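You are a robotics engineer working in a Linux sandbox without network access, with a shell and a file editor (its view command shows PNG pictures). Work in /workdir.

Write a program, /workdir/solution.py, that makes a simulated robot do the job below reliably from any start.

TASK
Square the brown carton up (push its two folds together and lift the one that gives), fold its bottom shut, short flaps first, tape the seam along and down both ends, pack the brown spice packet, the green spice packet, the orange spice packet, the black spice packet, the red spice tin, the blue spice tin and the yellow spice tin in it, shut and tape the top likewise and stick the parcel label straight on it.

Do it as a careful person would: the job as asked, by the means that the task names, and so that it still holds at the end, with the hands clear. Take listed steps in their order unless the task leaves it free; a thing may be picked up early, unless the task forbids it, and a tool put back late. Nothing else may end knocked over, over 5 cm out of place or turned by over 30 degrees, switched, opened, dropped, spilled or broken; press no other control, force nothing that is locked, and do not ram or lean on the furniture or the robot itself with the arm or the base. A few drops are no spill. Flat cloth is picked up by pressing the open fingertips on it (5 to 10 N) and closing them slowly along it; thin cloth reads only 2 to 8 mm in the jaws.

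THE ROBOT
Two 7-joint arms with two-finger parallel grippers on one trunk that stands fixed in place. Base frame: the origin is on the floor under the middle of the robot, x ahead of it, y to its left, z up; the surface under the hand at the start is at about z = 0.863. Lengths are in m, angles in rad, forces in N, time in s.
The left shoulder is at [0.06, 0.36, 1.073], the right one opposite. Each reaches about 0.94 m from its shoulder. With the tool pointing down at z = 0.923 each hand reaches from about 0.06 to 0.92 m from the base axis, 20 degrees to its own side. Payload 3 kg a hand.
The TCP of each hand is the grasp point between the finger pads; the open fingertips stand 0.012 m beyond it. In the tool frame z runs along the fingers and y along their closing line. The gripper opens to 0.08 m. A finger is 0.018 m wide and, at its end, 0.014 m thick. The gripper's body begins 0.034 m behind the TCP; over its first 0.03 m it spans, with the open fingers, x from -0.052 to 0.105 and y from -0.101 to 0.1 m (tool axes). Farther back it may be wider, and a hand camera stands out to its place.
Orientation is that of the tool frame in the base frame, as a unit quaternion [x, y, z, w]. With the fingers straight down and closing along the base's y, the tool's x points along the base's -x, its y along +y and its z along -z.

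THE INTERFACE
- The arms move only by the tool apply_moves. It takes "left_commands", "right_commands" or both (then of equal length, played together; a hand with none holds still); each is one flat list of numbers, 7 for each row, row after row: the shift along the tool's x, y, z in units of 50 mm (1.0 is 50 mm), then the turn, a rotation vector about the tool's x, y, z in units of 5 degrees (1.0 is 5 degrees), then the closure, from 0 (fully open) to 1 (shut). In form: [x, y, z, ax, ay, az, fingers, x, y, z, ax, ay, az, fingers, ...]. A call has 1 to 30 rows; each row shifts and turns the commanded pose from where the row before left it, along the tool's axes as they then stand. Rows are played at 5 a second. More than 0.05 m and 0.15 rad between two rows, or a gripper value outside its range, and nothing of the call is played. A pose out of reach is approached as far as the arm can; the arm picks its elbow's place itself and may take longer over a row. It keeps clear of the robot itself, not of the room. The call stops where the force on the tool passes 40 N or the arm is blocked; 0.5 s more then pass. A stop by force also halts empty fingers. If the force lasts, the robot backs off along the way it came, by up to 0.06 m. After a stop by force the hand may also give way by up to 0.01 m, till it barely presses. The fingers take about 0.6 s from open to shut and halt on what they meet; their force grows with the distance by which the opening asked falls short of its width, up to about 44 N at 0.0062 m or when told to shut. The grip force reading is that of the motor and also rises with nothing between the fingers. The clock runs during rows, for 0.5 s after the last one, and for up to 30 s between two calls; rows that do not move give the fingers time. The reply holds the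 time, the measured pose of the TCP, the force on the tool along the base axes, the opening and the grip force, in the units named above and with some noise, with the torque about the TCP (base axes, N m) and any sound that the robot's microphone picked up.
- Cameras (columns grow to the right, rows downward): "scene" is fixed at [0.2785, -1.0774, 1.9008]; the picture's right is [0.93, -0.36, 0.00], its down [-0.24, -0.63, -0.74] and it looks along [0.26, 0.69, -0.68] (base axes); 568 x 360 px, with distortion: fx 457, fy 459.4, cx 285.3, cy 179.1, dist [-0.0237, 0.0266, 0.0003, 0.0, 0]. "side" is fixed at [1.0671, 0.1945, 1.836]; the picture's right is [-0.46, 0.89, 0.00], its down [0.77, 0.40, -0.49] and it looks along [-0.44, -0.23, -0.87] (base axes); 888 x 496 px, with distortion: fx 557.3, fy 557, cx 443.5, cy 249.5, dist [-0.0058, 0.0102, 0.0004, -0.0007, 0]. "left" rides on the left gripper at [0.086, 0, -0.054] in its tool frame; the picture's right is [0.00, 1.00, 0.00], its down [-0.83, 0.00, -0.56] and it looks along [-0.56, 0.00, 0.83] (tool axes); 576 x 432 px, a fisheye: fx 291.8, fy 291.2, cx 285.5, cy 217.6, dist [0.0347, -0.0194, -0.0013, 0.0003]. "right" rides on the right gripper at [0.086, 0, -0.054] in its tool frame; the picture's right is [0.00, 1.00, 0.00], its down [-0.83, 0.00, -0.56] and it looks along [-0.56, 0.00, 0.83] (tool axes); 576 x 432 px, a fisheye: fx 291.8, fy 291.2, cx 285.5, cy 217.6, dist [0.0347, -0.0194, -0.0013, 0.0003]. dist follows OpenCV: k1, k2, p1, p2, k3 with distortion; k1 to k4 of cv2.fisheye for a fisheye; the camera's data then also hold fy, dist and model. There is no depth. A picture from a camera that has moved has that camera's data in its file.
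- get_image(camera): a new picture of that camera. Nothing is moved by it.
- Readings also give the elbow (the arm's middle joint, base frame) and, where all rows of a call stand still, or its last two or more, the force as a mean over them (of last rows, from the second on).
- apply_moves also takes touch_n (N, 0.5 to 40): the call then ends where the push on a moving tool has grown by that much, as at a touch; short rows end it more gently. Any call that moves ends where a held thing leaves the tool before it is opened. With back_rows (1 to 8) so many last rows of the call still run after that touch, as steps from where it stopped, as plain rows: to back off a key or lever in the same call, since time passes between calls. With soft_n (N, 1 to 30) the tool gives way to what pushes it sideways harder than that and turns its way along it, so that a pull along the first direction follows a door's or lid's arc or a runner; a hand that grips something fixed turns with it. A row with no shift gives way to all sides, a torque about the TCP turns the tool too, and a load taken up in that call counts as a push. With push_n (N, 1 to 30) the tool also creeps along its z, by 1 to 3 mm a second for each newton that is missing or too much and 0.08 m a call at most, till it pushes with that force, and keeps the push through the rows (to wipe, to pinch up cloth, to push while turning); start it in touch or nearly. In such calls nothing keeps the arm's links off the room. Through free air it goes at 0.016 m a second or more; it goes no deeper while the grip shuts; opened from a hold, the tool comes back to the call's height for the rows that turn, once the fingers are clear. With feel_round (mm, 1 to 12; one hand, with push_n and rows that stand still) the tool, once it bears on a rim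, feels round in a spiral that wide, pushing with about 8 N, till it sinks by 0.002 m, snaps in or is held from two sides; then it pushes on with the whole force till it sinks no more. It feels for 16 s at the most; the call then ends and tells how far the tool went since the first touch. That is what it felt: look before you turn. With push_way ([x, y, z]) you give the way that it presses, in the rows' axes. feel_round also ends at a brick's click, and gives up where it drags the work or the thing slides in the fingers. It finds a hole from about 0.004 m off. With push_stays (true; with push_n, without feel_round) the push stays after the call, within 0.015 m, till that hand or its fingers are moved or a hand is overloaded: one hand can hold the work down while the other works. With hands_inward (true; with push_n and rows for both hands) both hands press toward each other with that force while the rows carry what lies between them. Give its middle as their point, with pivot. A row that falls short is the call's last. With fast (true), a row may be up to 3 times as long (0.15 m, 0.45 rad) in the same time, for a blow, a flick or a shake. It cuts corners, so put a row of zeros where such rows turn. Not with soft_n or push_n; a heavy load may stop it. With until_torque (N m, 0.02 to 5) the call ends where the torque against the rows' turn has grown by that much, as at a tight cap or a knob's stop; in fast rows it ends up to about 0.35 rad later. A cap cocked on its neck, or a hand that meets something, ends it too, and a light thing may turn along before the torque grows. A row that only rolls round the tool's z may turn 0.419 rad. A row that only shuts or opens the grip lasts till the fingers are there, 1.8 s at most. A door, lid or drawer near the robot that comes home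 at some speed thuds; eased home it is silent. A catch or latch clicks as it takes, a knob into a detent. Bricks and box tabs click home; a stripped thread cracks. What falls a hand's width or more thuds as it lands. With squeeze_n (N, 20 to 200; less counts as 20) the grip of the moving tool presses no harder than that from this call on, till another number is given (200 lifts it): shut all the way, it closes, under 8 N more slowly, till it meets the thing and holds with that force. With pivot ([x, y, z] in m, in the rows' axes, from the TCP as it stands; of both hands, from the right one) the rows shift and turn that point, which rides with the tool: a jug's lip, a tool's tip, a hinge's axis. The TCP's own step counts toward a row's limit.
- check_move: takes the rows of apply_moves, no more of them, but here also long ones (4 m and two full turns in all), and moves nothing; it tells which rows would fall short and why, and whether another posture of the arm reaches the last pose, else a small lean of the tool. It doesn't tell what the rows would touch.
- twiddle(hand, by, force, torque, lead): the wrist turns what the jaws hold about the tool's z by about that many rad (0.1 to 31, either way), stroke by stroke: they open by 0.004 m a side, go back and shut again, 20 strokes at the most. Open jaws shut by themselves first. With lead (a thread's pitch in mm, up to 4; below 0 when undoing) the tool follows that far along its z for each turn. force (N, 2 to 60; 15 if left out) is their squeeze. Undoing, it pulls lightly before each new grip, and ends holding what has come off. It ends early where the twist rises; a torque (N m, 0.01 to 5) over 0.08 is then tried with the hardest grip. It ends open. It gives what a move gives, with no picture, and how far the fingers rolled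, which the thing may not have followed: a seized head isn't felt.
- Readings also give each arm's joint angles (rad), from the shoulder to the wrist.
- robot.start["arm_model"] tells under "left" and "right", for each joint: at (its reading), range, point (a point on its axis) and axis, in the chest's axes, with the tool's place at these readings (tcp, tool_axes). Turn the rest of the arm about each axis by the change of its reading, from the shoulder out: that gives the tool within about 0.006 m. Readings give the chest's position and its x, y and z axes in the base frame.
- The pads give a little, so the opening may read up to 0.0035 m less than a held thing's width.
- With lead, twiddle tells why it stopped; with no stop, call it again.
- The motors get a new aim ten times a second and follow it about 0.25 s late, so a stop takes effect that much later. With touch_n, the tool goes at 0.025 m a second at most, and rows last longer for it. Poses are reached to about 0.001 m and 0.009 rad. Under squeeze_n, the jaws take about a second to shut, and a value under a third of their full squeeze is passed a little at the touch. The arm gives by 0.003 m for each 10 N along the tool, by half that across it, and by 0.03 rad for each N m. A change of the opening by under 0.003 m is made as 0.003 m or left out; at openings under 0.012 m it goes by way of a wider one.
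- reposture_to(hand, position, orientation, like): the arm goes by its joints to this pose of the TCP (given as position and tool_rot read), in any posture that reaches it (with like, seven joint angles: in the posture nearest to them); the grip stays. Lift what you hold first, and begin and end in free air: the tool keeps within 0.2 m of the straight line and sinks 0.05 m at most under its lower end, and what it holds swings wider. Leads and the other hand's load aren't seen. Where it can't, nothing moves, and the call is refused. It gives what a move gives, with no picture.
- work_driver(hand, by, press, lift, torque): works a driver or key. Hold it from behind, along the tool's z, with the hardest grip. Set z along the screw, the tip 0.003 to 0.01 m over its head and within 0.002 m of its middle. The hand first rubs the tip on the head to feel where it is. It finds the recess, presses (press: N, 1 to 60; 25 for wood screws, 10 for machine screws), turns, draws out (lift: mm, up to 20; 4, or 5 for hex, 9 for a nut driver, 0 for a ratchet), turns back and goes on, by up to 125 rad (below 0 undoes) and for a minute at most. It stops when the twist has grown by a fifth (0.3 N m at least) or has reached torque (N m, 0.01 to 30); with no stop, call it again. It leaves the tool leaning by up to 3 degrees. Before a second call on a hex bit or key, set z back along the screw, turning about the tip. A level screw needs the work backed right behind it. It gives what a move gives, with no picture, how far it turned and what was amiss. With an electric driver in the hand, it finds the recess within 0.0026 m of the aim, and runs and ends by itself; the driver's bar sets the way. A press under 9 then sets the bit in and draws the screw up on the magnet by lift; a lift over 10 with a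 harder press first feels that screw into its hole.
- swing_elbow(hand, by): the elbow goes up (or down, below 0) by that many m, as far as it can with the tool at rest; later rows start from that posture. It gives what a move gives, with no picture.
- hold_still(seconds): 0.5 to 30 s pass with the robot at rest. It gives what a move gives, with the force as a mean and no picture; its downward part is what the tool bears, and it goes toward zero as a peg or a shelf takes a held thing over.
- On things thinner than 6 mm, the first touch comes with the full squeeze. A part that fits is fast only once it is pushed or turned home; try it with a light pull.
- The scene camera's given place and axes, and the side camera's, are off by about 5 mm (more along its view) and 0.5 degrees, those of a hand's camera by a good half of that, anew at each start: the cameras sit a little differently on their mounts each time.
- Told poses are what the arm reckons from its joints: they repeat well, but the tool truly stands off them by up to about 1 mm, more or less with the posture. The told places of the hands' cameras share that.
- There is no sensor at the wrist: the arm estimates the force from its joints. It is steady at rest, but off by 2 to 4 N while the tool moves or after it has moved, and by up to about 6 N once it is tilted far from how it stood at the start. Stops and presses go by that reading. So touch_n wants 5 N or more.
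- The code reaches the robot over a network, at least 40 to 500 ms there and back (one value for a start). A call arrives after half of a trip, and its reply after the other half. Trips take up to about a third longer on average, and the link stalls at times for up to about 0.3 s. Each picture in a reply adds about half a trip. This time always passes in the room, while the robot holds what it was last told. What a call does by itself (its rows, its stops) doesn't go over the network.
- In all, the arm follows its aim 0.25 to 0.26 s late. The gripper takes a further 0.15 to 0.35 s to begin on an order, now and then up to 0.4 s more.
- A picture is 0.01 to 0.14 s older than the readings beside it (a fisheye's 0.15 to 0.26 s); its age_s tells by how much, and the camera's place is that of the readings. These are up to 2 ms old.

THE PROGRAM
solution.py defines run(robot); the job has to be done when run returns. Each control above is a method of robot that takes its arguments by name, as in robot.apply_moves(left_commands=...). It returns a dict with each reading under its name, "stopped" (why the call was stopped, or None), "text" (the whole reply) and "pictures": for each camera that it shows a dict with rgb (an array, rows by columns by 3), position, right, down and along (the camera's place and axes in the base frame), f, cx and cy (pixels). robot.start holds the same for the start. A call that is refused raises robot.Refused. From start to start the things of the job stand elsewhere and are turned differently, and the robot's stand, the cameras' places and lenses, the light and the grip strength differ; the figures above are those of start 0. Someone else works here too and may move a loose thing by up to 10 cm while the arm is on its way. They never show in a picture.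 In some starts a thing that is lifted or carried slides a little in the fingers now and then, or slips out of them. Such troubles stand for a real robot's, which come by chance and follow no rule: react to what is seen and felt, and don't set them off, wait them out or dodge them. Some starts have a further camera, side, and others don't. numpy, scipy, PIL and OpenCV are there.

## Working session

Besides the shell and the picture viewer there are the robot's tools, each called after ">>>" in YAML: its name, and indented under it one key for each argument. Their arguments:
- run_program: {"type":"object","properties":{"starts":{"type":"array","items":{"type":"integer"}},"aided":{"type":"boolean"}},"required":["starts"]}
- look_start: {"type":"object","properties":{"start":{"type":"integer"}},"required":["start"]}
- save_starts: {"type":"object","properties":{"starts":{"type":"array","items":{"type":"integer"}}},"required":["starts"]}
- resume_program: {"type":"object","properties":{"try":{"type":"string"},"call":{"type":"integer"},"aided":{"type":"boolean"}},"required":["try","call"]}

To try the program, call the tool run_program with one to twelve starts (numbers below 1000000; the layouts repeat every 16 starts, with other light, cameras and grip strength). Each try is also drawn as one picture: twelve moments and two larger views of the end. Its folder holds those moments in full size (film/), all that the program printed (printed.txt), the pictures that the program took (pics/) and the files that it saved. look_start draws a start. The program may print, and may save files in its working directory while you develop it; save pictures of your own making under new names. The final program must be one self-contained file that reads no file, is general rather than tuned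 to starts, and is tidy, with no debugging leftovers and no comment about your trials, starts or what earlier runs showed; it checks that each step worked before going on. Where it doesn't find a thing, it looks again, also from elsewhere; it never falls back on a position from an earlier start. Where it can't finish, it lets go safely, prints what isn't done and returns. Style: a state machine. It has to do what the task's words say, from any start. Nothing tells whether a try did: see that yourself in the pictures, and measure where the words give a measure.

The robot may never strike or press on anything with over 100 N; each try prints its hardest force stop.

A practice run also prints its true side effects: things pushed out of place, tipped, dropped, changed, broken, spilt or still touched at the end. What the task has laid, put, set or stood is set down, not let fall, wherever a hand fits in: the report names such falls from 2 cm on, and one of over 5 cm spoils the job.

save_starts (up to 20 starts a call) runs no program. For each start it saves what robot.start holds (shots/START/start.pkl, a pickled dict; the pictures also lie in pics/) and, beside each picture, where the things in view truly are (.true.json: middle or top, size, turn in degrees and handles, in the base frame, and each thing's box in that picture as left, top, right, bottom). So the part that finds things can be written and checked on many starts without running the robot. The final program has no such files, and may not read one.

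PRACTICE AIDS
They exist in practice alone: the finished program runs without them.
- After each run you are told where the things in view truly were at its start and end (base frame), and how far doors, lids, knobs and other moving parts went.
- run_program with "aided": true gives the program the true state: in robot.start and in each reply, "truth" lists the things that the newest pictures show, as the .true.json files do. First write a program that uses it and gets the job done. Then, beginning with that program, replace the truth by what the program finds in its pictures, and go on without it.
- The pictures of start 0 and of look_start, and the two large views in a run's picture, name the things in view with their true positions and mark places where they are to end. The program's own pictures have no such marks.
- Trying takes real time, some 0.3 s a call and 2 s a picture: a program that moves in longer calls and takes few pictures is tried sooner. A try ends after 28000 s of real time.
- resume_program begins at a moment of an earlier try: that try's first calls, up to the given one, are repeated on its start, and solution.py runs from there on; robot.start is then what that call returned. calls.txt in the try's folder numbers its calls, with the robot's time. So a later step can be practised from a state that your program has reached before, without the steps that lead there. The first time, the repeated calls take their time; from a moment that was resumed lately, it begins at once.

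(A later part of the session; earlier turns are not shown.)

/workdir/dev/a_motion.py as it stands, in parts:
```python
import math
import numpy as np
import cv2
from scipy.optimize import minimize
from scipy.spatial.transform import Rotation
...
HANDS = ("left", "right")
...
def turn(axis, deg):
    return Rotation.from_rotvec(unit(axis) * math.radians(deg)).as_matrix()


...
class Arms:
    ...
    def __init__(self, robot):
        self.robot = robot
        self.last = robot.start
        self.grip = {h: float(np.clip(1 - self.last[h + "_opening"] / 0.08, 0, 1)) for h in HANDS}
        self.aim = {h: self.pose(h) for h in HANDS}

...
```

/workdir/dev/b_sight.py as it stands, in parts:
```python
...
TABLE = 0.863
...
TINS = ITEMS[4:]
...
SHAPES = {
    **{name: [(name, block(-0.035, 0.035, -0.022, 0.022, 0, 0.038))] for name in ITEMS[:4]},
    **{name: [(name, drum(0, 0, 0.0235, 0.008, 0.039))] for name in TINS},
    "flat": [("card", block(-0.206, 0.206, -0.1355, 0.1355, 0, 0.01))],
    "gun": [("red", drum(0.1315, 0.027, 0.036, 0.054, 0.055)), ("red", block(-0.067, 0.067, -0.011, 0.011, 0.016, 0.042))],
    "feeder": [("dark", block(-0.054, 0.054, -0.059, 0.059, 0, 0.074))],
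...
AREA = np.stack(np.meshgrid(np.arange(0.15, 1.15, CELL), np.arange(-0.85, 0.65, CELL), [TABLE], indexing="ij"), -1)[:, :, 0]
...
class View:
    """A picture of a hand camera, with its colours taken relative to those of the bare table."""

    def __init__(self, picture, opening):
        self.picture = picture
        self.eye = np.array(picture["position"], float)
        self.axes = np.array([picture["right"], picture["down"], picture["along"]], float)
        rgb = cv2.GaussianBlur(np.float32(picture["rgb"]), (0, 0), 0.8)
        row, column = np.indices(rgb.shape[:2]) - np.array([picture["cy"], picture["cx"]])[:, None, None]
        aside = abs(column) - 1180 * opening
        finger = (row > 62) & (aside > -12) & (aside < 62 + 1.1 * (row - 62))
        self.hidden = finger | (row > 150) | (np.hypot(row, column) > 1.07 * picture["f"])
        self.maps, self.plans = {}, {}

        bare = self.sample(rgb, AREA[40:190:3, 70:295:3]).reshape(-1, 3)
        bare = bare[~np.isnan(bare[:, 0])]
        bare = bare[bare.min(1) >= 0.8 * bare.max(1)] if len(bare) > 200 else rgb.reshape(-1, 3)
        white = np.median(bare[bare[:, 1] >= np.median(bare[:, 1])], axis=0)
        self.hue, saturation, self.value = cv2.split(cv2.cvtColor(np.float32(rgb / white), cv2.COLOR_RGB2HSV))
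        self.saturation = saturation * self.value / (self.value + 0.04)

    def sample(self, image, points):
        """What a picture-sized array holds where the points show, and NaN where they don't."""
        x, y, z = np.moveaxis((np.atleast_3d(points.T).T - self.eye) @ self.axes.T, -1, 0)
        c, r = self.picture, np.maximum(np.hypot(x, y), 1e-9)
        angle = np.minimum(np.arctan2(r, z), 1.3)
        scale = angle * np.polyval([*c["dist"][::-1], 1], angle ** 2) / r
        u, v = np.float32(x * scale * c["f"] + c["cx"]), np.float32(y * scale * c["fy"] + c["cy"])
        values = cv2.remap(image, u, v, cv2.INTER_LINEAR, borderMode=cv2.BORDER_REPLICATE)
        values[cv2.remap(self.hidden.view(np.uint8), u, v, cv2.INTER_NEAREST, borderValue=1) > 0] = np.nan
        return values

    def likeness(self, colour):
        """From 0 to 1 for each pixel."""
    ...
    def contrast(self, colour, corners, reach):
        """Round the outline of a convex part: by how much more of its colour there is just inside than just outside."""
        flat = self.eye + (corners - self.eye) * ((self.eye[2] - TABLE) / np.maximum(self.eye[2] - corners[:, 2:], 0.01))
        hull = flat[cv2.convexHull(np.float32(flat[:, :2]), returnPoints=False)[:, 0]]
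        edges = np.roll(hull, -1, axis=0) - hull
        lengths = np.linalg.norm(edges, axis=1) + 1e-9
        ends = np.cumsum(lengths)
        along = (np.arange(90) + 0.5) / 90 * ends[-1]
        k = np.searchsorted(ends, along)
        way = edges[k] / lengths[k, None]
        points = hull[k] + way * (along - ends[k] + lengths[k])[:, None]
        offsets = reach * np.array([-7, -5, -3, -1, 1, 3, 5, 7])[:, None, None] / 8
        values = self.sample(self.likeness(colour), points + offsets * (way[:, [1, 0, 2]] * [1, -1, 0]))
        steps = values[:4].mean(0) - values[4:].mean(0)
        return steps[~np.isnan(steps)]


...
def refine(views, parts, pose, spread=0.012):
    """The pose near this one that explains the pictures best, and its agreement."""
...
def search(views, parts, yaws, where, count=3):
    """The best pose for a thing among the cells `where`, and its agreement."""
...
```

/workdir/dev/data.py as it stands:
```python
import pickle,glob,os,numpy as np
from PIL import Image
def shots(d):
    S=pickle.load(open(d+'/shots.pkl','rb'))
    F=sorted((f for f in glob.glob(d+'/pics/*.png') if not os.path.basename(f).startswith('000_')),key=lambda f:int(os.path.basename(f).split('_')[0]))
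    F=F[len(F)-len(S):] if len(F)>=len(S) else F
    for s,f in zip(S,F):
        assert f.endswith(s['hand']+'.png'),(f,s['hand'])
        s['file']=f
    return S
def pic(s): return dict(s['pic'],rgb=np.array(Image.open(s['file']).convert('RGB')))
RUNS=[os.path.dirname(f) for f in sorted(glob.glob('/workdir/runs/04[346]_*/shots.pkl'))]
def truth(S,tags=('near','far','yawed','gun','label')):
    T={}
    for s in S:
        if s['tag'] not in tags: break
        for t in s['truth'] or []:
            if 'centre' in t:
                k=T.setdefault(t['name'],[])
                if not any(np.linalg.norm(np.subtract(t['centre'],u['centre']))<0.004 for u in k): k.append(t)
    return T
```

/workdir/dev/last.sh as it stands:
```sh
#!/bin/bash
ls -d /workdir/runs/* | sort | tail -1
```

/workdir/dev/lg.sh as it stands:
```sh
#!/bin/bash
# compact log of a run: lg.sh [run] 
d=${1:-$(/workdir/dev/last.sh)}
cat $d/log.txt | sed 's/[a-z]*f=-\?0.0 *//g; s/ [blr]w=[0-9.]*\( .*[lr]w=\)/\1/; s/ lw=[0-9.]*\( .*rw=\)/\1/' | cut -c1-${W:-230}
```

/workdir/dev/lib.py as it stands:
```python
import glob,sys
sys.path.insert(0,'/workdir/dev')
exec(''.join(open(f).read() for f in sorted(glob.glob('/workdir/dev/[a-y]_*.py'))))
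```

```bash
cd /workdir && python3 - <<'E'
s=open('dev/b_sight.py').read()
s=s.replace('''    def __init__(self, picture, opening):
        self.picture = picture
        self.eye = np.array(picture["position"], float)
        self.axes = np.array([picture["right"], picture["down"], picture["along"]], float)
''','''    def __init__(self, picture, hand, opening, mount):
        self.picture, self.hand = picture, hand
        self.remount(mount)
''')
s=s.replace('''        finger = (row > 62) & (aside > -12) & (aside < 62 + 1.1 * (row - 62))
        self.hidden = finger | (row > 150) | (np.hypot(row, column) > 1.07 * picture["f"])
        self.maps, self.plans = {}, {}
''','''        finger = (row > 64) & (aside > -10) & (aside < 58 + 1.1 * (row - 64))
        self.hidden = finger | (row > 155) | (np.hypot(row, column) > 1.07 * picture["f"])
        self.maps = {}
''')
s=s.replace('''    def sample(self, image, points):''','''    def remount(self, mount):
        """Corrects the camera's told place by a shift and a small turn in its own axes."""
        told = np.array([self.picture[k] for k in ("right", "down", "along")], float)
        self.eye = self.picture["position"] + mount[:3] @ told
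        self.axes = Rotation.from_rotvec(mount[3:]).as_matrix().T @ told
        self.plans = {}

    def cast(self, points):
        """The places on the table that these points hide."""
        return self.eye + (points - self.eye) * ((self.eye[2] - TABLE) / np.maximum(self.eye[2] - points[:, 2:], 0.01))

    def sample(self, image, points):''')
s=s.replace("        flat = self.eye + (corners - self.eye) * ((self.eye[2] - TABLE) / np.maximum(self.eye[2] - corners[:, 2:], 0.01))\n","        flat = self.cast(corners)\n")
s=s.replace("(np.atleast_3d(points.T).T - self.eye)","(points - self.eye)")
s+='''

def find_mounts(views):
    """How the two cameras truly sit on the hands: so that all views agree on where the table's pattern lies."""
    step = 0.0015
    cells = np.stack(np.meshgrid(np.arange(0.25, 0.95, step), np.arange(-0.6, 0.45, step), [TABLE], indexing="ij"), -1)[:, :, 0]
    patterns, bare = [], []
    for v in views:
        value = np.nan_to_num(v.sample(v.value, cells)) + 0.01
        patterns.append(np.uint8(np.clip(128 + 400 * (value / cv2.GaussianBlur(value, (0, 0), 8) - 1), 0, 255)))
        bare.append(cv2.erode(np.uint8(v.sample(v.likeness("pale"), cells) > 0.5), np.ones((25, 25))))
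    pairs = []
    for a, b in itertools.combinations(range(len(views)), 2):
        here = cv2.goodFeaturesToTrack(patterns[a], 40, 0.1, 25, mask=bare[a] & bare[b], blockSize=15)
        if here is not None:
            there, found, _ = cv2.calcOpticalFlowPyrLK(patterns[a], patterns[b], here, None, winSize=(27, 27), maxLevel=2)
            ends = [cells[0, 0] + step * p[found > 0] @ np.array([Y, X]) for p in (here, there)]
            pairs.append([(views[k], (p - views[k].eye) @ views[k].axes.T) for k, p in zip((a, b), ends)])

    def misfit(sigmas):
        mounts = dict(zip(HANDS, sigmas.reshape(2, 6) * np.repeat([0.003, 0.005], 3)))
        for v in views:
            v.remount(mounts[v.hand])
        gaps = [np.subtract(*(v.cast(v.eye + rays @ v.axes) for v, rays in pair))[:, :2].ravel() for pair in pairs]
        return np.concatenate([sigmas, *(g / 0.001 for g in gaps)]), mounts

    return misfit(least_squares(lambda s: misfit(s)[0], np.zeros(12), loss="cauchy").x)[1]
'''
open('dev/b_sight.py','w').write(s)
s=open('dev/a_motion.py').read()
s=s.replace("import math\n","import itertools\nimport math\n").replace("import minimize","import least_squares, minimize")
open('dev/a_motion.py','w').write(s)
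E
cat > v/t3.py <<'E'
exec(open('/workdir/dev/lib.py').read())
import data,time,cam
ALL=np.ones(AREA.shape[:2],bool); E={0:[],1:[]}
for d in data.RUNS:
    S=data.shots(d); T=data.truth(S)
    if not any(s['tag']=='yawed' for s in S): continue
    V=[View(data.pic(s),s['hand'],0.08,np.zeros(6)) for s in S if s['tag'] in('near','far','yawed')]
    P={n:search(V,SHAPES[n],[0] if n in TINS else range(0,180,20),ALL)[0] for n in('brown','green','orange','blue','yellow')}
    C={n:min(T['spice tin' if n in TINS else 'spice packet'],key=lambda t:np.hypot(*(P[n][:2]-t['centre'][:2])))['centre'][:2] for n in P}
    c=T['brown carton'][0]; C['flat']=(np.array(c['centre'])+0.085*turn(Z,c['yaw'])@X)[:2]; P['flat']=np.array([*C['flat'],c['yaw']])
    c=T['red tape gun'][0]; C['gun']=(np.array(c['centre'])-turn(Z,c['yaw'])@[0.097,0.017,0])[:2]; P['gun']=np.array([*C['gun'],c['yaw']])
    for k in(0,1):
        if k:
            t=time.time(); M=find_mounts(V); print(d[-2:],'%.1fs'%(time.time()-t),{h:(m*1e3).round(1).tolist() for h,m in M.items()})
        e=[(refine([v for v in V if v.hand==('right' if n in('gun','flat') else 'left')][:2],SHAPES[n],P[n])[0][:2]-C[n])*1e3 for n in P]; E[k].append(e)
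        print('    ',np.round(e).astype(int).tolist())
for k in E: print(np.mean(E[k],0).round(1).tolist(),np.std(E[k],0).round(1).tolist())
E
python3 v/t3.py
```

```text
     [[-1, -1], [0, 0], [1, 0], [-3, -1], [0, 0], [-9, 0], [-5, -1]]
37 0.5s {'left': [-3.7, -1.1, 2.1, -2.3, 9.4, 1.3], 'right': [1.3, 4.8, 2.2, -3.6, 0.8, 0.1]}
     [[-1, -1], [0, 0], [1, 0], [-3, 0], [0, 0], [-3, 1], [2, 1]]
     [[-4, -1], [-6, -1], [-6, -2], [1, -5], [-5, -2], [3, -11], [3, -1]]
39 0.4s {'left': [0.8, 3.8, -1.4, -3.3, -0.5, 1.7], 'right': [0.0, 0.2, 0.9, 1.1, 5.6, -5.7]}
     [[1, 0], [1, -1], [1, 0], [-2, 1], [0, -1], [1, -7], [2, 1]]
     [[4, -5], [1, -2], [3, -2], [1, -2], [1, -2], [-11, -4], [-2, -4]]
41 0.3s {'left': [0.0, -3.6, 4.3, -0.9, 3.5, 2.6], 'right': [2.6, 0.9, 2.0, -5.8, 3.7, 6.6]}
     [[0, -2], [-1, -1], [0, 0], [-1, -2], [-1, -2], [-5, 1], [1, 1]]
     [[-1, 3], [0, 3], [1, 4], [-1, 3], [-1, 3], [-1, 6], [0, 4]]
42 0.3s {'left': [1.7, 0.8, -0.4, 1.3, -5.3, -4.7], 'right': [-4.8, 1.0, 0.7, -2.5, -0.4, -2.8]}
     [[-1, 2], [1, 2], [0, 3], [-1, 2], [-1, 2], [0, 1], [3, -1]]
     [[-1, 1], [-1, 0], [-2, 0], [-3, -1], [0, 1], [5, 1], [6, -2]]
43 0.3s {'left': [0.7, 0.4, -3.0, -0.3, -6.2, 2.2], 'right': [1.2, -3.2, 0.9, 2.6, 5.8, 1.9]}
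     [[1, -1], [0, -1], [-1, -1], [-2, -1], [0, 0], [1, 5], [1, 2]]
     [[-2, 1], [-3, 0], [-5, 0], [-2, -2], [-3, 1], [-2, 5], [-4, 2]]
44 0.5s {'left': [-0.5, 2.3, 1.3, -1.6, -3.0, 0.5], 'right': [0.9, 1.4, -2.9, -6.6, -2.4, -3.2]}
     [[2, -1], [0, -2], [-1, -2], [1, -4], [0, -1], [1, 6], [1, 1]]
     [[-1, 1], [-1, -2], [-2, -1], [-2, -1], [0, -2], [3, 1], [3, -5]]
45 0.3s {'left': [3.3, 1.3, 3.6, 2.3, -3.4, 4.4], 'right': [2.7, -0.0, 1.1, 3.4, 3.0, 1.5]}
     [[1, 1], [1, 1], [0, 1], [-2, 1], [0, 1], [1, 5], [1, -1]]
     [[-2, -3], [-2, -3], [-1, -4], [-8, -4], [-1, -4], [2, 3], [3, -2]]
47 0.4s {'left': [-2.9, 1.5, -5.9, -3.3, 11.9, -0.7], 'right': [1.1, -1.8, 0.1, 1.6, 4.9, 4.0]}
     [[2, 1], [0, 2], [4, 3], [-2, 1], [-2, 1], [0, 6], [0, 1]]
[[-1.0, -0.6], [-1.4, -0.7], [-1.4, -0.6], [-2.1, -1.6], [-1.2, -0.5], [-1.3, -0.1], [0.5, -1.2]] [[2.0, 2.4], [2.2, 1.8], [2.7, 2.2], [2.6, 2.2], [1.6, 2.0], [5.4, 5.0], [3.5, 2.8]]
[[0.6, -0.2], [0.1, 0.2], [0.4, 0.5], [-1.3, -0.2], [-0.4, -0.0], [-0.4, 2.0], [1.4, 0.5]] [[1.1, 1.2], [0.5, 1.3], [1.2, 1.7], [1.1, 1.8], [0.9, 1.1], [2.0, 4.0], [0.9, 0.9]]
```

```bash
cd /workdir
for r in 009 010 011; do echo "== $r"; awk '/^def run/{p=1} p' runs/${r}_start12/solution.py | tail -n +5 | tail -14; head -3 runs/${r}_start12/calls.txt | cut -c1-150; done; W=170 dev/lg.sh runs/007_start12 | head -24; echo; W=170 dev/lg.sh runs/010_start12 | tail -22
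```

```text
== 009
    a.go('right',a.aim['right'][0]+0.06*Z,speed=0.05)
    for k in range(3): r.hold_still(seconds=10)
    r.get_image(camera='scene')
1 4.2 s apply_moves
2 5.5 s apply_moves
3 5.6 s get_image
== 010
    a.go('right',a.aim['right'][0]+0.06*Z,speed=0.05)
    for k in range(3): r.hold_still(seconds=10)
    r.get_image(camera='scene')
1 4.2 s apply_moves
2 5.5 s apply_moves
3 5.6 s get_image
== 011
    def at(m,Q): return {h:(m+Q@rel[h][0],Q@rel[h][1]) for h in HANDS}
    steps=[at(M+0.03*Z,np.eye(3))]
    for k in range(1,10):
        t=k/9; ang=90*t
        z=T+0.1355*math.sin(math.radians(ang))+0.089*math.cos(math.radians(ang))+0.025
        m=M+(M2-M)*t; m[2]=z
        steps.append(at(m,turn(Z,11*t)@turn(e,-ang)))
    for s in (steps[:1],steps[1:4],steps[4:7],steps[7:]):
        a.move(**{h:[q[h] for q in s] for h in HANDS},speed=0.08,spin=0.4)
        log(a.last['left_joint angles'],a.last['right_joint angles'])
        r.get_image(camera='scene')
    a.move(**{h:[(a.aim[h][0]-0.022*Z,None)] for h in HANDS},speed=0.03)
    r.get_image(camera='scene');r.get_image(camera='left')
    log(json.dumps([{k:v for k,v in t.items() if k!='box'} for t in r.truth.values() if 'carton' in t['name']]))
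1 4.2 s apply_moves
2 5.5 s apply_moves
3 5.6 s get_image
#1  t4 L(0.6287,0.2012,0.9134) F(-1.0,-1.0,-0.6) o0.0500 R(0.5430,-0.2405,0.9125) F(0.1,2.7,-0.9) o0.0500 C(0.602,0.064,0.865) y-101 t0 lw=2.0 
#2  t6 L(0.6289,0.2014,0.8774) F(-1.5,-1.6,-0.9) o0.0500 R(0.5425,-0.2405,0.8781) F(-1.1,0.9,-1.5) o0.0500 C(0.602,0.064,0.865) y-101 t0 lw=2.0 
#3 img scene C(0.602,0.064,0.865) y-101 t0 lw=2.0 
#4  t7 L(0.6275,0.1901,0.8775) F(0.6,11.0,0.2) o0.0500 R(0.5453,-0.2284,0.8778) F(-4.2,-14.3,2.2) o0.0500 C(0.603,0.064,0.865) y-101 t0 lw=2.0 
#5  t8 L(0.6271,0.1905,0.8794) F(0.7,11.7,-2.7) o0.0500 R(0.5451,-0.2282,0.8791) F(-3.8,-12.1,-0.3) o0.0500 C(0.603,0.064,0.866) y-101 t0 lw=2.0 
#6  t9 L(0.6271,0.1905,0.8827) F(1.4,12.0,-3.1) o0.0500 R(0.5458,-0.2282,0.8828) F(-5.3,-12.4,-1.5) o0.0500 C(0.603,0.064,0.869) y-101 t1 lw=3.5 
#7  t10 L(0.6276,0.1901,0.8853) F(0.8,10.4,-2.7) o0.0500 R(0.5454,-0.2282,0.8853) F(-3.8,-10.3,-1.8) o0.0500 C(0.603,0.064,0.869) y-101 t2 lw=6.4 
#8  t11 L(0.6275,0.1899,0.8851) F(0.6,10.2,-3.2) o0.0500 R(0.5456,-0.2273,0.8966) F(-4.3,-10.0,-1.3) o0.0500 C(0.603,0.064,0.869) y-101 t2 lw=10.2 
#9  t13 L(0.6269,0.1884,0.8803) F(0.7,8.0,-2.7) o0.0500 R(0.5455,-0.2265,0.9168) F(-3.2,-7.8,-1.9) o0.0500 C(0.602,0.062,0.869) y-101 t1 lw=12.8 
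#10  t14 L(0.6267,0.1870,0.8785) F(0.9,5.8,-2.7) o0.0500 R(0.5460,-0.2252,0.9371) F(-2.4,-5.0,-1.3) o0.0500 C(0.602,0.060,0.874) y-101 t4 lw=12.8 
#11  t16 L(0.6271,0.1878,0.8782) F(1.5,7.5,-3.6) o0.0500 R(0.5468,-0.2222,0.9503) F(-3.3,-6.4,-0.2) o0.0500 C(0.602,0.062,0.877) y-101 t6 lw=12.8 
#12  t17 L(0.6261,0.1859,0.8781) F(0.4,3.3,-2.5) o0.0500 R(0.5485,-0.2104,0.9685) F(-4.0,-1.9,-1.7) o0.0500 C(0.601,0.058,0.868) y-101 t1 lw=30.7 
#13  t18 L(0.6262,0.1857,0.8777) F(0.4,0.4,-2.3) o0.0500 R(0.5525,-0.1911,0.9909) F(-2.1,-3.4,-1.2) o0.0500 C(0.601,0.057,0.866) y-101 t0 lw=44.1 
#14  t20 L(0.6262,0.1854,0.8787) F(-0.7,1.0,-2.2) o0.0500 R(0.5567,-0.1689,1.0120) F(-1.9,-2.0,2.9) o0.0500 C(0.601,0.056,0.867) y-101 t1 lw=55.9 
#15  t21 L(0.6260,0.1849,0.8789) F(-0.5,1.2,-2.5) o0.0500 R(0.5604,-0.1519,1.0226) F(-2.6,-0.9,0.5) o0.0500 C(0.601,0.054,0.868) y-100 t1 lw=63.7 
#16 img scene C(0.601,0.054,0.868) y-101 t1 rw=63.7
#17 img left C(0.601,0.054,0.868) y-101 t1 rw=63.7
#18 img right C(0.601,0.054,0.868) y-101 t1 rw=63.7
#19  t22 R(0.5571,-0.1681,1.0118) F(-1.1,-1.1,3.3) o0.0500 C(0.601,0.054,0.867) y-101 t1 rw=57.0  
#20  t24 R(0.5526,-0.1909,0.9916) F(-1.3,-0.7,0.9) o0.0500 C(0.601,0.055,0.867) y-101 t1 rw=46.6  
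#21  t25 R(0.5492,-0.2092,0.9689) F(-2.2,-0.6,0.3) o0.0500 C(0.601,0.055,0.867) y-101 t1 rw=36.6  
#22  t26 R(0.5465,-0.2228,0.9430) F(-1.6,0.0,-0.6) o0.0500 C(0.601,0.054,0.867) y-101 t1 rw=27.0  
#23 hold_still t37 L(0.6257,0.1837,0.8792) F(-1.3,-0.9,-1.5) o0.0500 R(0.5464,-0.2231,0.9431) F(-1.4,0.7,-0.5) o0.0500 C(0.601,0.054,0.867) y-101 t1 rw=27.0  
#24 img scene C(0.601,0.054,0.867) y-101 t1 rw=27.0

#1 img right C(0.591,0.000,0.865) y-101 t0 rw=89.8
#2  t74 R(0.5675,-0.1279,1.0572) F(-1.1,3.2,-1.4) o0.0500 C(0.591,0.000,0.865) y-101 t0 bbf=0.1 btf=0.1 rw=79.9  
#3  t75 R(0.5677,-0.1282,1.0675) F(-0.8,2.0,-0.8) o0.0500 C(0.591,0.000,0.865) y-101 t0 bbf=0.1 btf=0.1 rw=76.2  
#4  t76 R(0.5675,-0.1281,1.0775) F(-1.1,1.8,-1.2) o0.0500 C(0.591,0.000,0.865) y-101 t0 bbf=0.1 btf=0.1 rw=76.2  
#5  t78 R(0.5672,-0.1282,1.1378) F(-0.4,2.3,-1.3) o0.0500 C(0.591,0.000,0.865) y-101 t0 bbf=0.1 btf=0.1 rw=76.2  
#6 hold_still t88 L(0.6251,0.1792,0.8965) F(-0.5,-3.3,-1.9) o0.0500 R(0.5671,-0.1281,1.1373) F(-0.4,2.5,-1.2) o0.0500 C(0.591,0.000,0.865) y-101 t0 bbf=0.1 btf=0.1 rw=76.
#7 hold_still t99 L(0.6251,0.1792,0.8965) F(-0.6,-3.2,-1.9) o0.0500 R(0.5671,-0.1281,1.1373) F(-0.4,2.6,-1.2) o0.0500 C(0.591,0.000,0.865) y-101 t0 bbf=0.1 btf=0.1 rw=76.
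#8 hold_still t110 L(0.6251,0.1792,0.8965) F(-0.6,-3.3,-1.8) o0.0500 R(0.5671,-0.1281,1.1373) F(-0.5,2.5,-1.3) o0.0500 C(0.591,0.000,0.865) y-101 t0 bbf=0.1 btf=0.1 rw=76
#9 img scene C(0.591,0.000,0.865) y-101 t0 bbf=0.1 btf=0.1 rw=76.2
```

```bash
cd /workdir && W=200 dev/lg.sh runs/008_start12 | grep -v -E 'img|^   phi' | head -20;  W=200 dev/lg.sh runs/012_start12 | grep -v img | tail -24 | cut -c1-200
```

```text
#1  t22 L(0.6260,0.1818,0.8836) F(-0.6,0.5,-2.1) o0.0500 R(0.5623,-0.1448,1.0194) F(-1.0,-1.6,-0.4) o0.0500 C(0.600,0.051,0.870) y-101 t2 rw=69.0  
#2  t23 L(0.6256,0.1789,0.8993) F(0.4,0.5,-2.5) o0.0500 R(0.5652,-0.1284,1.0255) F(-1.8,-0.6,-0.9) o0.0500 C(0.600,0.048,0.879) y-101 t7 rw=80.0  
#3  t25 L(0.6239,0.1755,0.9143) F(-0.5,-0.9,-2.8) o0.0500 R(0.5686,-0.1118,1.0307) F(-0.9,-0.7,-1.8) o0.0500 C(0.599,0.045,0.886) y-101 t10 rw=90.6  
#4  t26 L(0.6238,0.1699,0.9294) F(-0.9,-0.2,-3.4) o0.0500 R(0.5721,-0.0946,1.0344) F(-1.7,-0.3,-1.2) o0.0500 C(0.598,0.041,0.895) y-101 t14 rw=101.3  
#6  t28 L(0.6242,0.1753,0.9142) F(-1.5,-2.5,-2.5) o0.0500 R(0.5684,-0.1116,1.0309) F(-2.0,1.9,-1.8) o0.0500 C(0.598,0.045,0.887) y-101 t10 rw=90.7  
#7  t29 L(0.6254,0.1789,0.8991) F(0.0,-0.4,-2.6) o0.0500 R(0.5656,-0.1282,1.0257) F(-2.5,1.7,-2.2) o0.0500 C(0.600,0.047,0.877) y-101 t6 rw=80.0  
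#8  t30 L(0.6249,0.1816,0.8844) F(0.6,-0.7,-1.2) o0.0500 R(0.5622,-0.1447,1.0193) F(-1.6,1.8,0.1) o0.0500 C(0.601,0.051,0.865) y-101 t0 rw=66.6  
#9  t32 L(0.6256,0.1823,0.8796) F(0.5,-0.9,-1.5) o0.0500 R(0.5589,-0.1627,1.0100) F(-0.9,1.0,-0.9) o0.0500 C(0.601,0.051,0.865) y-101 t0 rw=59.6  
#10  t33 L(0.6253,0.1830,0.8787) F(-0.7,-0.9,-1.1) o0.0500 R(0.5542,-0.1834,0.9935) F(-1.2,0.7,-0.5) o0.0500 C(0.601,0.054,0.865) y-101 t0 rw=49.7  
#11  t34 L(0.6252,0.1822,0.8779) F(-0.9,-1.4,-1.4) o0.0500 R(0.5507,-0.2038,0.9721) F(-2.1,2.5,-0.8) o0.0500 C(0.601,0.054,0.865) y-101 t0 rw=39.1  
#12  t37 L(0.6259,0.1808,0.8841) F(-0.7,-1.3,-3.9) o0.0500 R(0.5624,-0.1442,1.0192) F(-0.2,-0.1,-2.3) o0.0500 C(0.601,0.049,0.869) y-101 t2 rw=69.6  
#13  t40 L(0.6235,0.1710,0.9297) F(0.0,1.1,-2.5) o0.0500 R(0.5725,-0.0954,1.0335) F(-1.8,-3.0,-0.8) o0.0500 C(0.598,0.036,0.866) y-101 t1 rw=90.1  
#15  t42 L(0.6219,0.1624,0.9516) F(0.1,2.9,-2.6) o0.0500 R(0.5778,-0.0686,1.0358) F(-2.6,-2.7,0.8) o0.0500 C(0.588,-0.010,0.883) y-102 t9 rw=122.7  
#16  t44 L(0.6210,0.1554,0.9736) F(1.9,9.5,-0.9) o0.0500 R(0.5829,-0.0464,1.0315) F(-2.9,-11.7,1.0) o0.0500 C(0.590,0.000,0.901) y-101 t18 rw=135.0  
#18  t45 L(0.6206,0.1579,0.9591) F(-0.6,0.4,0.5) o0.0500 R(0.5790,-0.0590,1.0338) F(0.0,-2.3,-2.1) o0.0500 C(0.587,-0.006,0.894) y-101 t14 rw=129.5  
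#19  t47 L(0.6220,0.1647,0.9443) F(-0.5,-1.4,-1.2) o0.0500 R(0.5759,-0.0756,1.0399) F(-0.4,3.2,7.2) o0.0500 C(0.588,-0.003,0.879) y-101 t7 rw=115.9  
#20  t48 L(0.6234,0.1701,0.9303) F(-1.2,-2.4,-0.2) o0.0500 R(0.5726,-0.0917,1.0442) F(-1.5,5.3,17.6) o0.0500 C(0.588,-0.003,0.865) y-101 t0 rw=103.4  
#22  t50 L(0.6239,0.1752,0.9148) F(-1.6,-2.2,-0.7) o0.0500 R(0.5693,-0.1078,1.0470) F(-2.7,5.4,26.4) o0.0500 C(0.588,-0.003,0.865) y-101 t0 rw=97.8  
#23  t51 L(0.6240,0.1755,0.9141) F(-1.1,-2.0,-0.8) o0.0500 R(0.5704,-0.1103,1.0475) F(-0.3,2.5,4.7) o0.0500 C(0.589,-0.002,0.865) y-101 t0 rw=96.4 STOP:stopped in row 3 (right hand): the force on the 
#24  t52 L(0.6247,0.1789,0.8962) F(-0.4,-3.4,-1.6) o0.0500 R(0.5680,-0.1280,1.0483) F(-2.1,1.3,6.2) o0.0500 C(0.591,0.000,0.865) y-101 t0 rw=89.8 STOP:stopped in row 4 (right hand): the force on the t
#8  t122 L(0.4855,0.1147,0.9832) F(0.6,-1.0,1.2) o0.0801 R(0.4399,-0.1231,0.9832) F(0.3,1.6,-1.7) o0.0801 C(0.591,0.000,0.865) y-101 t0 bbf=0.1 fbf=0.1 rw=76.2  
[-0.787, -0.419, 1.353, 2.798, -0.178, -0.29, -2.44] [-0.087, -0.346, 0.696, 2.724, -1.241, 0.353, -1.183]
#9  t125 L(0.4908,0.1433,0.9863) F(0.4,-0.4,0.5) o0.0032 R(0.4452,-0.0953,0.9865) F(0.0,1.9,-0.5) o0.0032 C(0.592,0.000,0.865) y-102 t0 bbf=0.1 fbf=1.0 lbf=1.2 rbf=-0.7 rw=89.8  
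#10  t126 L(0.4908,0.1433,0.9863) F(0.3,-0.5,0.7) o0.0032 R(0.4452,-0.0953,0.9865) F(0.0,1.7,-0.7) o0.0032 C(0.592,0.000,0.865) y-102 t0 bbf=0.1 fbf=1.0 lbf=1.2 rbf=-0.7 rw=89.9  
#13  t128 L(0.4913,0.1436,1.0168) F(0.7,1.4,-0.1) o0.0032 R(0.4452,-0.0947,1.0162) F(-0.2,0.8,-1.6) o0.0032 C(0.592,0.000,0.894) y-102 t0 bbf=0.1 fbf=1.0 lbf=1.2 rbf=-0.6 rw=90.1  
[-0.482, -0.384, 0.937, 2.819, -0.295, -0.209, -2.478] [0.012, -0.36, 0.661, 2.667, -1.031, 0.431, -1.36]
#15  t130 L(0.4859,0.1226,1.1263) F(-0.2,-0.7,-1.3) o0.0032 R(0.4545,-0.1185,1.1255) F(-0.1,-0.4,-0.1) o0.0032 C(0.518,-0.005,0.957) y-98 t30 bbf=0.1 fbf=1.0 lbf=1.2 rbf=-0.9 rw=90.2  
[0.176, -0.363, 0.333, 2.361, 0.028, 0.885, -2.78] [0.468, -0.405, 0.124, 2.407, -0.148, 0.942, -2.353]
#17  t132 L(0.5053,0.1036,1.1761) F(-1.3,0.0,-3.0) o0.0032 R(0.4905,-0.1391,1.1752) F(-0.5,0.4,-3.0) o0.0032 C(0.456,-0.015,1.005) y-94 t60 bbf=0.1 fbf=1.0 lbf=1.2 rbf=-0.8 rw=89.9  
[0.169, 0.007, 0.312, 1.754, 0.099, 1.621, -2.731] [0.466, -0.098, -0.042, 1.88, 0.119, 1.588, -2.665]
#19  t135 L(0.5334,0.0917,1.1499) F(-1.1,-1.3,-2.6) o0.0032 R(0.5342,-0.1515,1.1491) F(-2.2,0.7,-1.3) o0.0032 C(0.413,-0.030,1.022) y-90 t90 bbf=0.1 fbf=1.0 lbf=1.3 rbf=-0.9 rw=89.8  
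[0.168, 0.485, 0.309, 1.227, 0.23, 2.142, -2.592] [0.365, 0.391, -0.079, 1.339, 0.276, 2.155, -2.798]
#21  t136 L(0.5339,0.0913,1.1288) F(-1.7,-2.1,1.7) o0.0032 R(0.5347,-0.1517,1.1272) F(-1.3,0.1,0.7) o0.0032 C(0.413,-0.031,1.001) y-90 t90 bbf=0.1 fbf=1.0 lbf=1.0 rbf=-0.5 rw=89.8  
{'name': 'brown carton', 'centre': [0.413, -0.031, 1.001], 'size': [0.24, 0.101, 0.004], 'yaw': -90.0, 'tilt': 90, 'foot_top_z': [0.949, 1.053]}
{'name': 'brown carton left wall', 'centre': [0.499, 0.091, 0.999], 'axis': [0.0, 0.01, 1.0], 'pivot': [0.584, 0.089, 0.999], 'now': 89.8}
{'name': 'brown carton left top flap', 'centre': [0.698, 0.083, 0.95], 'handles': [[0.732, 0.077, 0.95]], 'axis': [0.04, 0.23, -0.97], 'pivot': [0.655, 0.091, 0.95], 'now': 0.0}
{'name': 'brown carton left bottom flap', 'centre': [0.499, 0.091, 1.089], 'handles': [[0.527, 0.091, 1.124]], 'axis': [1.0, 0.0, 0.0], 'pivot': [0.499, 0.092, 1.046], 'now': 1.0}
{'name': 'brown carton back wall', 'centre': [0.587, -0.03, 1.023], 'axis': [0.0, 0.01, 1.0], 'pivot': [0.585, -0.15, 1.024], 'now': 90.2}
{'name': 'brown carton back top flap', 'centre': [0.675, -0.057, 1.034], 'handles': [[0.71, -0.063, 1.033]], 'axis': [0.18, 0.98, 0.0], 'pivot': [0.633, -0.049, 1.034], 'now': 0.1}
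{'name': 'brown carton back bottom flap', 'centre': [0.586, -0.03, 1.095], 'handles': [[0.586, -0.068, 1.13]], 'axis': [0.0, -1.0, 0.01], 'pivot': [0.586, -0.03, 1.051], 'now': 0.1}
{'name': 'brown carton right wall', 'centre': [0.5, -0.153, 1.002], 'axis': [0.0, 0.01, 1.0], 'pivot': [0.415, -0.151, 1.002], 'now': 89.8}
{'name': 'brown carton right bottom flap', 'centre': [0.5, -0.152, 1.092], 'handles': [[0.472, -0.152, 1.127]], 'axis': [-1.0, 0.0, 0.0], 'pivot': [0.5, -0.152, 1.049], 'now': -0.5}
{'name': 'brown carton front bottom flap', 'centre': [0.413, -0.03, 1.095], 'handles': [[0.414, 0.01, 1.129]], 'axis': [0.0, 1.0, -0.01], 'pivot': [0.413, -0.03, 1.051], 'now': 1.0}
{'name': 'brown carton inside', 'top': [0.499, -0.03, 1.045], 'size': [0.228, 0.158], 'yaw': -90.0}
```

```bash
cd /workdir && cat runs/*/log.txt | grep -o 'STOP:.*' | sed 's/[0-9.-]\+/N/g' | sort | uniq -c | sort -rn | head -20; cat runs/*/log.txt | grep -v STOP | grep '^#' | grep -v img | sed 's/.*o0\.[0-9]*//; s/C([^)]*)//; s/[a-z]*=[-0-9.]*//g; s/ y[-0-9]* t[0-9]*//; s/[0-9.-]\+/N/g; s/  */ /g' | sort | uniq -c | sort -rn | head -24 | cut -c1-260
```

```text
     11 STOP:stopped in row N (left hand): the force on the tool changed by as much as was asked; the commanded pose now li 
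      7 STOP:stopped in row N (right hand): the force on the tool passed its limit at N N (the readings are from after the 
      6 STOP:stopped in row N (right hand): the force on the tool changed by as much as was asked; the commanded pose now l 
      6 STOP:stopped in row N (left hand): the held thing left the tool; the commanded pose is now the measured one heard: thud
      4 STOP:stopped in row N (left hand): the force on the tool passed its limit at N N (the readings are from after the  
      2 STOP:stopped in row N (right hand): the force on the tool passed its limit at N N (the readings are from after th 
      2 STOP:stopped in row N (left hand): the held thing left the tool; the commanded pose is now the measured one 
      2 STOP:stopped in row N (left hand): the force on the tool passed its limit at N N (the readings are from after the 
   1001  
     28  heard: rip
      3  left hand out of reach, approached as far as the arm can: row N (row N: the arm is stretched; short by N m and N rad)
      3  left hand out of reach, approached as far as the arm can: row N (row N: joint N at its end (N is at the shoulder); short by N m and N rad)
      3  heard: snap
      3  heard: rip, rip, rip
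      2  right hand out of reach, approached as far as the arm can: row N (row N: the arm is stretched; short by N m and N rad)
      2  heard: rip, snap, rip
      1  right hand out of reach, approached as far as the arm can: row N (row N: joint N at its end (N is at the shoulder); short by N m and N rad)
      1  heard: snap, thud
      1  heard: rip, rip, rip, snap
```

```bash
cd /workdir && ls && ls dev && cat dev/a_motion.py && cat dev/mk.sh
```

```text
__pycache__
dev
pics
runs
shots
solution.py
start0
v
a_motion.py
b_sight.py
base0.py
cam.py
data.py
kin.py
last.sh
lay.py
lg.sh
lib.py
mk.sh
mont.py
old_job.txt
sum.py
z_dev.py
import itertools
import math
import numpy as np
import cv2
from scipy.optimize import least_squares, minimize
from scipy.spatial.transform import Rotation

X, Y, Z = np.eye(3)
HANDS = ("left", "right")


def sind(a):
    return math.sin(math.radians(a))


def cosd(a):
    return math.cos(math.radians(a))


def unit(v):
    v = np.asarray(v, float)
    return v / np.linalg.norm(v)


def turn(axis, deg):
    return Rotation.from_rotvec(unit(axis) * math.radians(deg)).as_matrix()


def tool(along, camera):
    """Tool axes with the fingers pointing along `along` and the camera on the side `camera`."""
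    z = unit(along)
    x = unit(np.asarray(camera, float) - z * np.dot(camera, z))
    return np.column_stack([x, np.cross(z, x), z])


def down(yaw=0.0, pitch=0.0):
    return turn(Z, yaw) @ turn(Y, -pitch) @ tool(-Z, -X)


SHOULDER = {"left": np.array([0.06, 0.36, 1.073]), "right": np.array([0.06, -0.36, 1.073])}


def wrap(deg, middle=0.0, period=360.0):
    return (deg - middle + period / 2) % period - period / 2 + middle


def heading(v):
    return math.degrees(math.atan2(v[1], v[0]))


def easy_yaw(hand, p):
    """The yaw at which the last joint stands in the middle of its range."""
    return heading(p - SHOULDER[hand]) + (-45 if hand == "left" else 45)


def split(hand, p, R):
    """A pose as seven numbers that can be blended without passing the wrist's limit: place, tilt and yaw."""
    axis = np.cross(-Z, R[:, 2])
    tilt = axis / max(np.linalg.norm(axis), 1e-9) * math.acos(np.clip(-R[2, 2], -1, 1))
    camera = Rotation.from_rotvec(-tilt).apply(R[:, 0])
    return np.array([*p, *tilt, wrap(heading(-camera), easy_yaw(hand, p))])


def join(v):
    return v[:3], Rotation.from_rotvec(v[3:6]).as_matrix() @ down(v[6])


class Arms:
    """Plays paths of poses on one or both hands and keeps track of what they were last told."""

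    def __init__(self, robot):
        self.robot = robot
        self.last = robot.start
        self.grip = {h: float(np.clip(1 - self.last[h + "_opening"] / 0.08, 0, 1)) for h in HANDS}
        self.aim = {h: self.pose(h) for h in HANDS}

    def pose(self, hand):
        return np.array(self.last[hand + "_position"], float), Rotation.from_quat(self.last[hand + "_tool_rot"]).as_matrix()

    def force(self, hand):
        return np.array(self.last[hand + "_ft_force"], float)

    def opening(self, hand):
        return self.last[hand + "_opening"]

    def rows(self, paths, speed, spin):
        rows = {h: [] for h in paths}
        for k in range(len(next(iter(paths.values())))):
            legs = {}
            for h, path in paths.items():
                p, R = self.aim[h]
                q, Q = path[k][:2]
                q, Q = (p if q is None else np.asarray(q, float)), (R if Q is None else Q)
                if len(path[k]) > 2 and path[k][2] is not None:
                    self.grip[h] = float(np.clip(1 - path[k][2] / 0.08, 0, 1))
                legs[h] = (R, q - p, Rotation.from_matrix(R.T @ Q).as_rotvec())
                self.aim[h] = (q, Q)
            n = max(1, *(math.ceil(max(np.linalg.norm(d) / speed, np.linalg.norm(w) / spin) * 5 - 1e-6) for _, d, w in legs.values()))
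            for h, (R, d, w) in legs.items():
                step = Rotation.from_rotvec(w / n).as_matrix()
                for _ in range(n):
                    rows[h].append([*(R.T @ d / n / 0.05), *(np.degrees(w / n) / 5), self.grip[h]])
                    R = R @ step
        return rows

    def move(self, speed=0.15, spin=0.65, **kw):
        paths = {h: kw.pop(h) for h in HANDS if h in kw}
        rows = self.rows(paths, speed, spin)
        n = len(next(iter(rows.values())))
        for i in range(0, n, 30):
            self.last = self.robot.apply_moves(**{h + "_commands": [float(x) for r in rows[h][i:i + 30] for x in r] for h in rows}, **kw)
            if self.last["stopped"]:
                break
        for h in rows:
            if self.last["stopped"] or "push_n" in kw or np.linalg.norm(self.pose(h)[0] - self.aim[h][0]) > 0.015:
                self.aim[h] = self.pose(h)
        return self.last

    def go(self, hand, p=None, R=None, opening=None, **kw):
        return self.move(**{hand: [(p, R, opening)]}, **kw)

    def sweep(self, poses, keys, speed=0.15, spin=0.65, **kw):
        """Moves through `keys`; `poses` turns the numbers of a key, or any blend of two, into a pose for each hand."""
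        keys = np.array(keys, float).reshape(len(keys), -1)
        steps = [poses(*keys[0])]
        for a, b in zip(keys, keys[1:]):
            fine = [poses(*(a + (b - a) * t)) for t in np.linspace(0, 1, 9)]
            seconds = max(max(np.linalg.norm(u[h][0] - v[h][0]) / speed, Rotation.from_matrix(u[h][1].T @ v[h][1]).magnitude() / spin) for u, v in zip(fine, fine[1:]) for h in u) * 8
            n = max(1, math.ceil(seconds * 5.05))
            steps += [poses(*(a + (b - a) * i / n)) for i in range(1, n + 1)]
        return self.move(speed, spin, **{h: [s[h] for s in steps] for h in steps[0]}, **kw)

    def travel(self, speed=0.22, spin=0.72, **kw):
        """Like move, but turns each hand the way round that its wrist allows."""
        paths = {h: kw.pop(h) for h in HANDS if h in kw}
        keys = []
        for h, path in paths.items():
            keys.append([[*split(h, *self.aim[h]), 0.08 * (1 - self.grip[h])]])
            p, R = self.aim[h]
            for step in path:
                p, R = (p if step[0] is None else np.asarray(step[0], float)), (R if step[1] is None else step[1])
                keys[-1].append([*split(h, p, R), step[2] if len(step) > 2 else keys[-1][-1][7]])

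        def poses(*v):
            return {h: (*join(np.array(v[8 * i:8 * i + 7])), v[8 * i + 7]) for i, h in enumerate(paths)}
        return self.sweep(poses, np.hstack(keys), speed, spin, **kw)

    def press(self, hand, way, newtons, rows=8):
        """Pushes along `way` (base axes) and keeps that push until the hand is next moved."""
        way = self.aim[hand][1].T @ unit(way)
        return self.move(**{hand: [(None, None)] * rows}, push_n=newtons, push_way=[float(x) for x in way], push_stays=True)

    def trim(self, *hands):
        """In free air: takes out whatever lies between where the hands were told to be and where they are."""
        goals = {h: [self.aim[h]] * 2 for h in hands}
        self.aim.update({h: self.pose(h) for h in hands})
        return self.move(**goals)
#!/bin/bash
# build dev solution: parts + harness + experiment from stdin
cd /workdir; cat dev/[a-y]_*.py dev/z_dev.py - > solution.py; python3 -m py_compile solution.py
```

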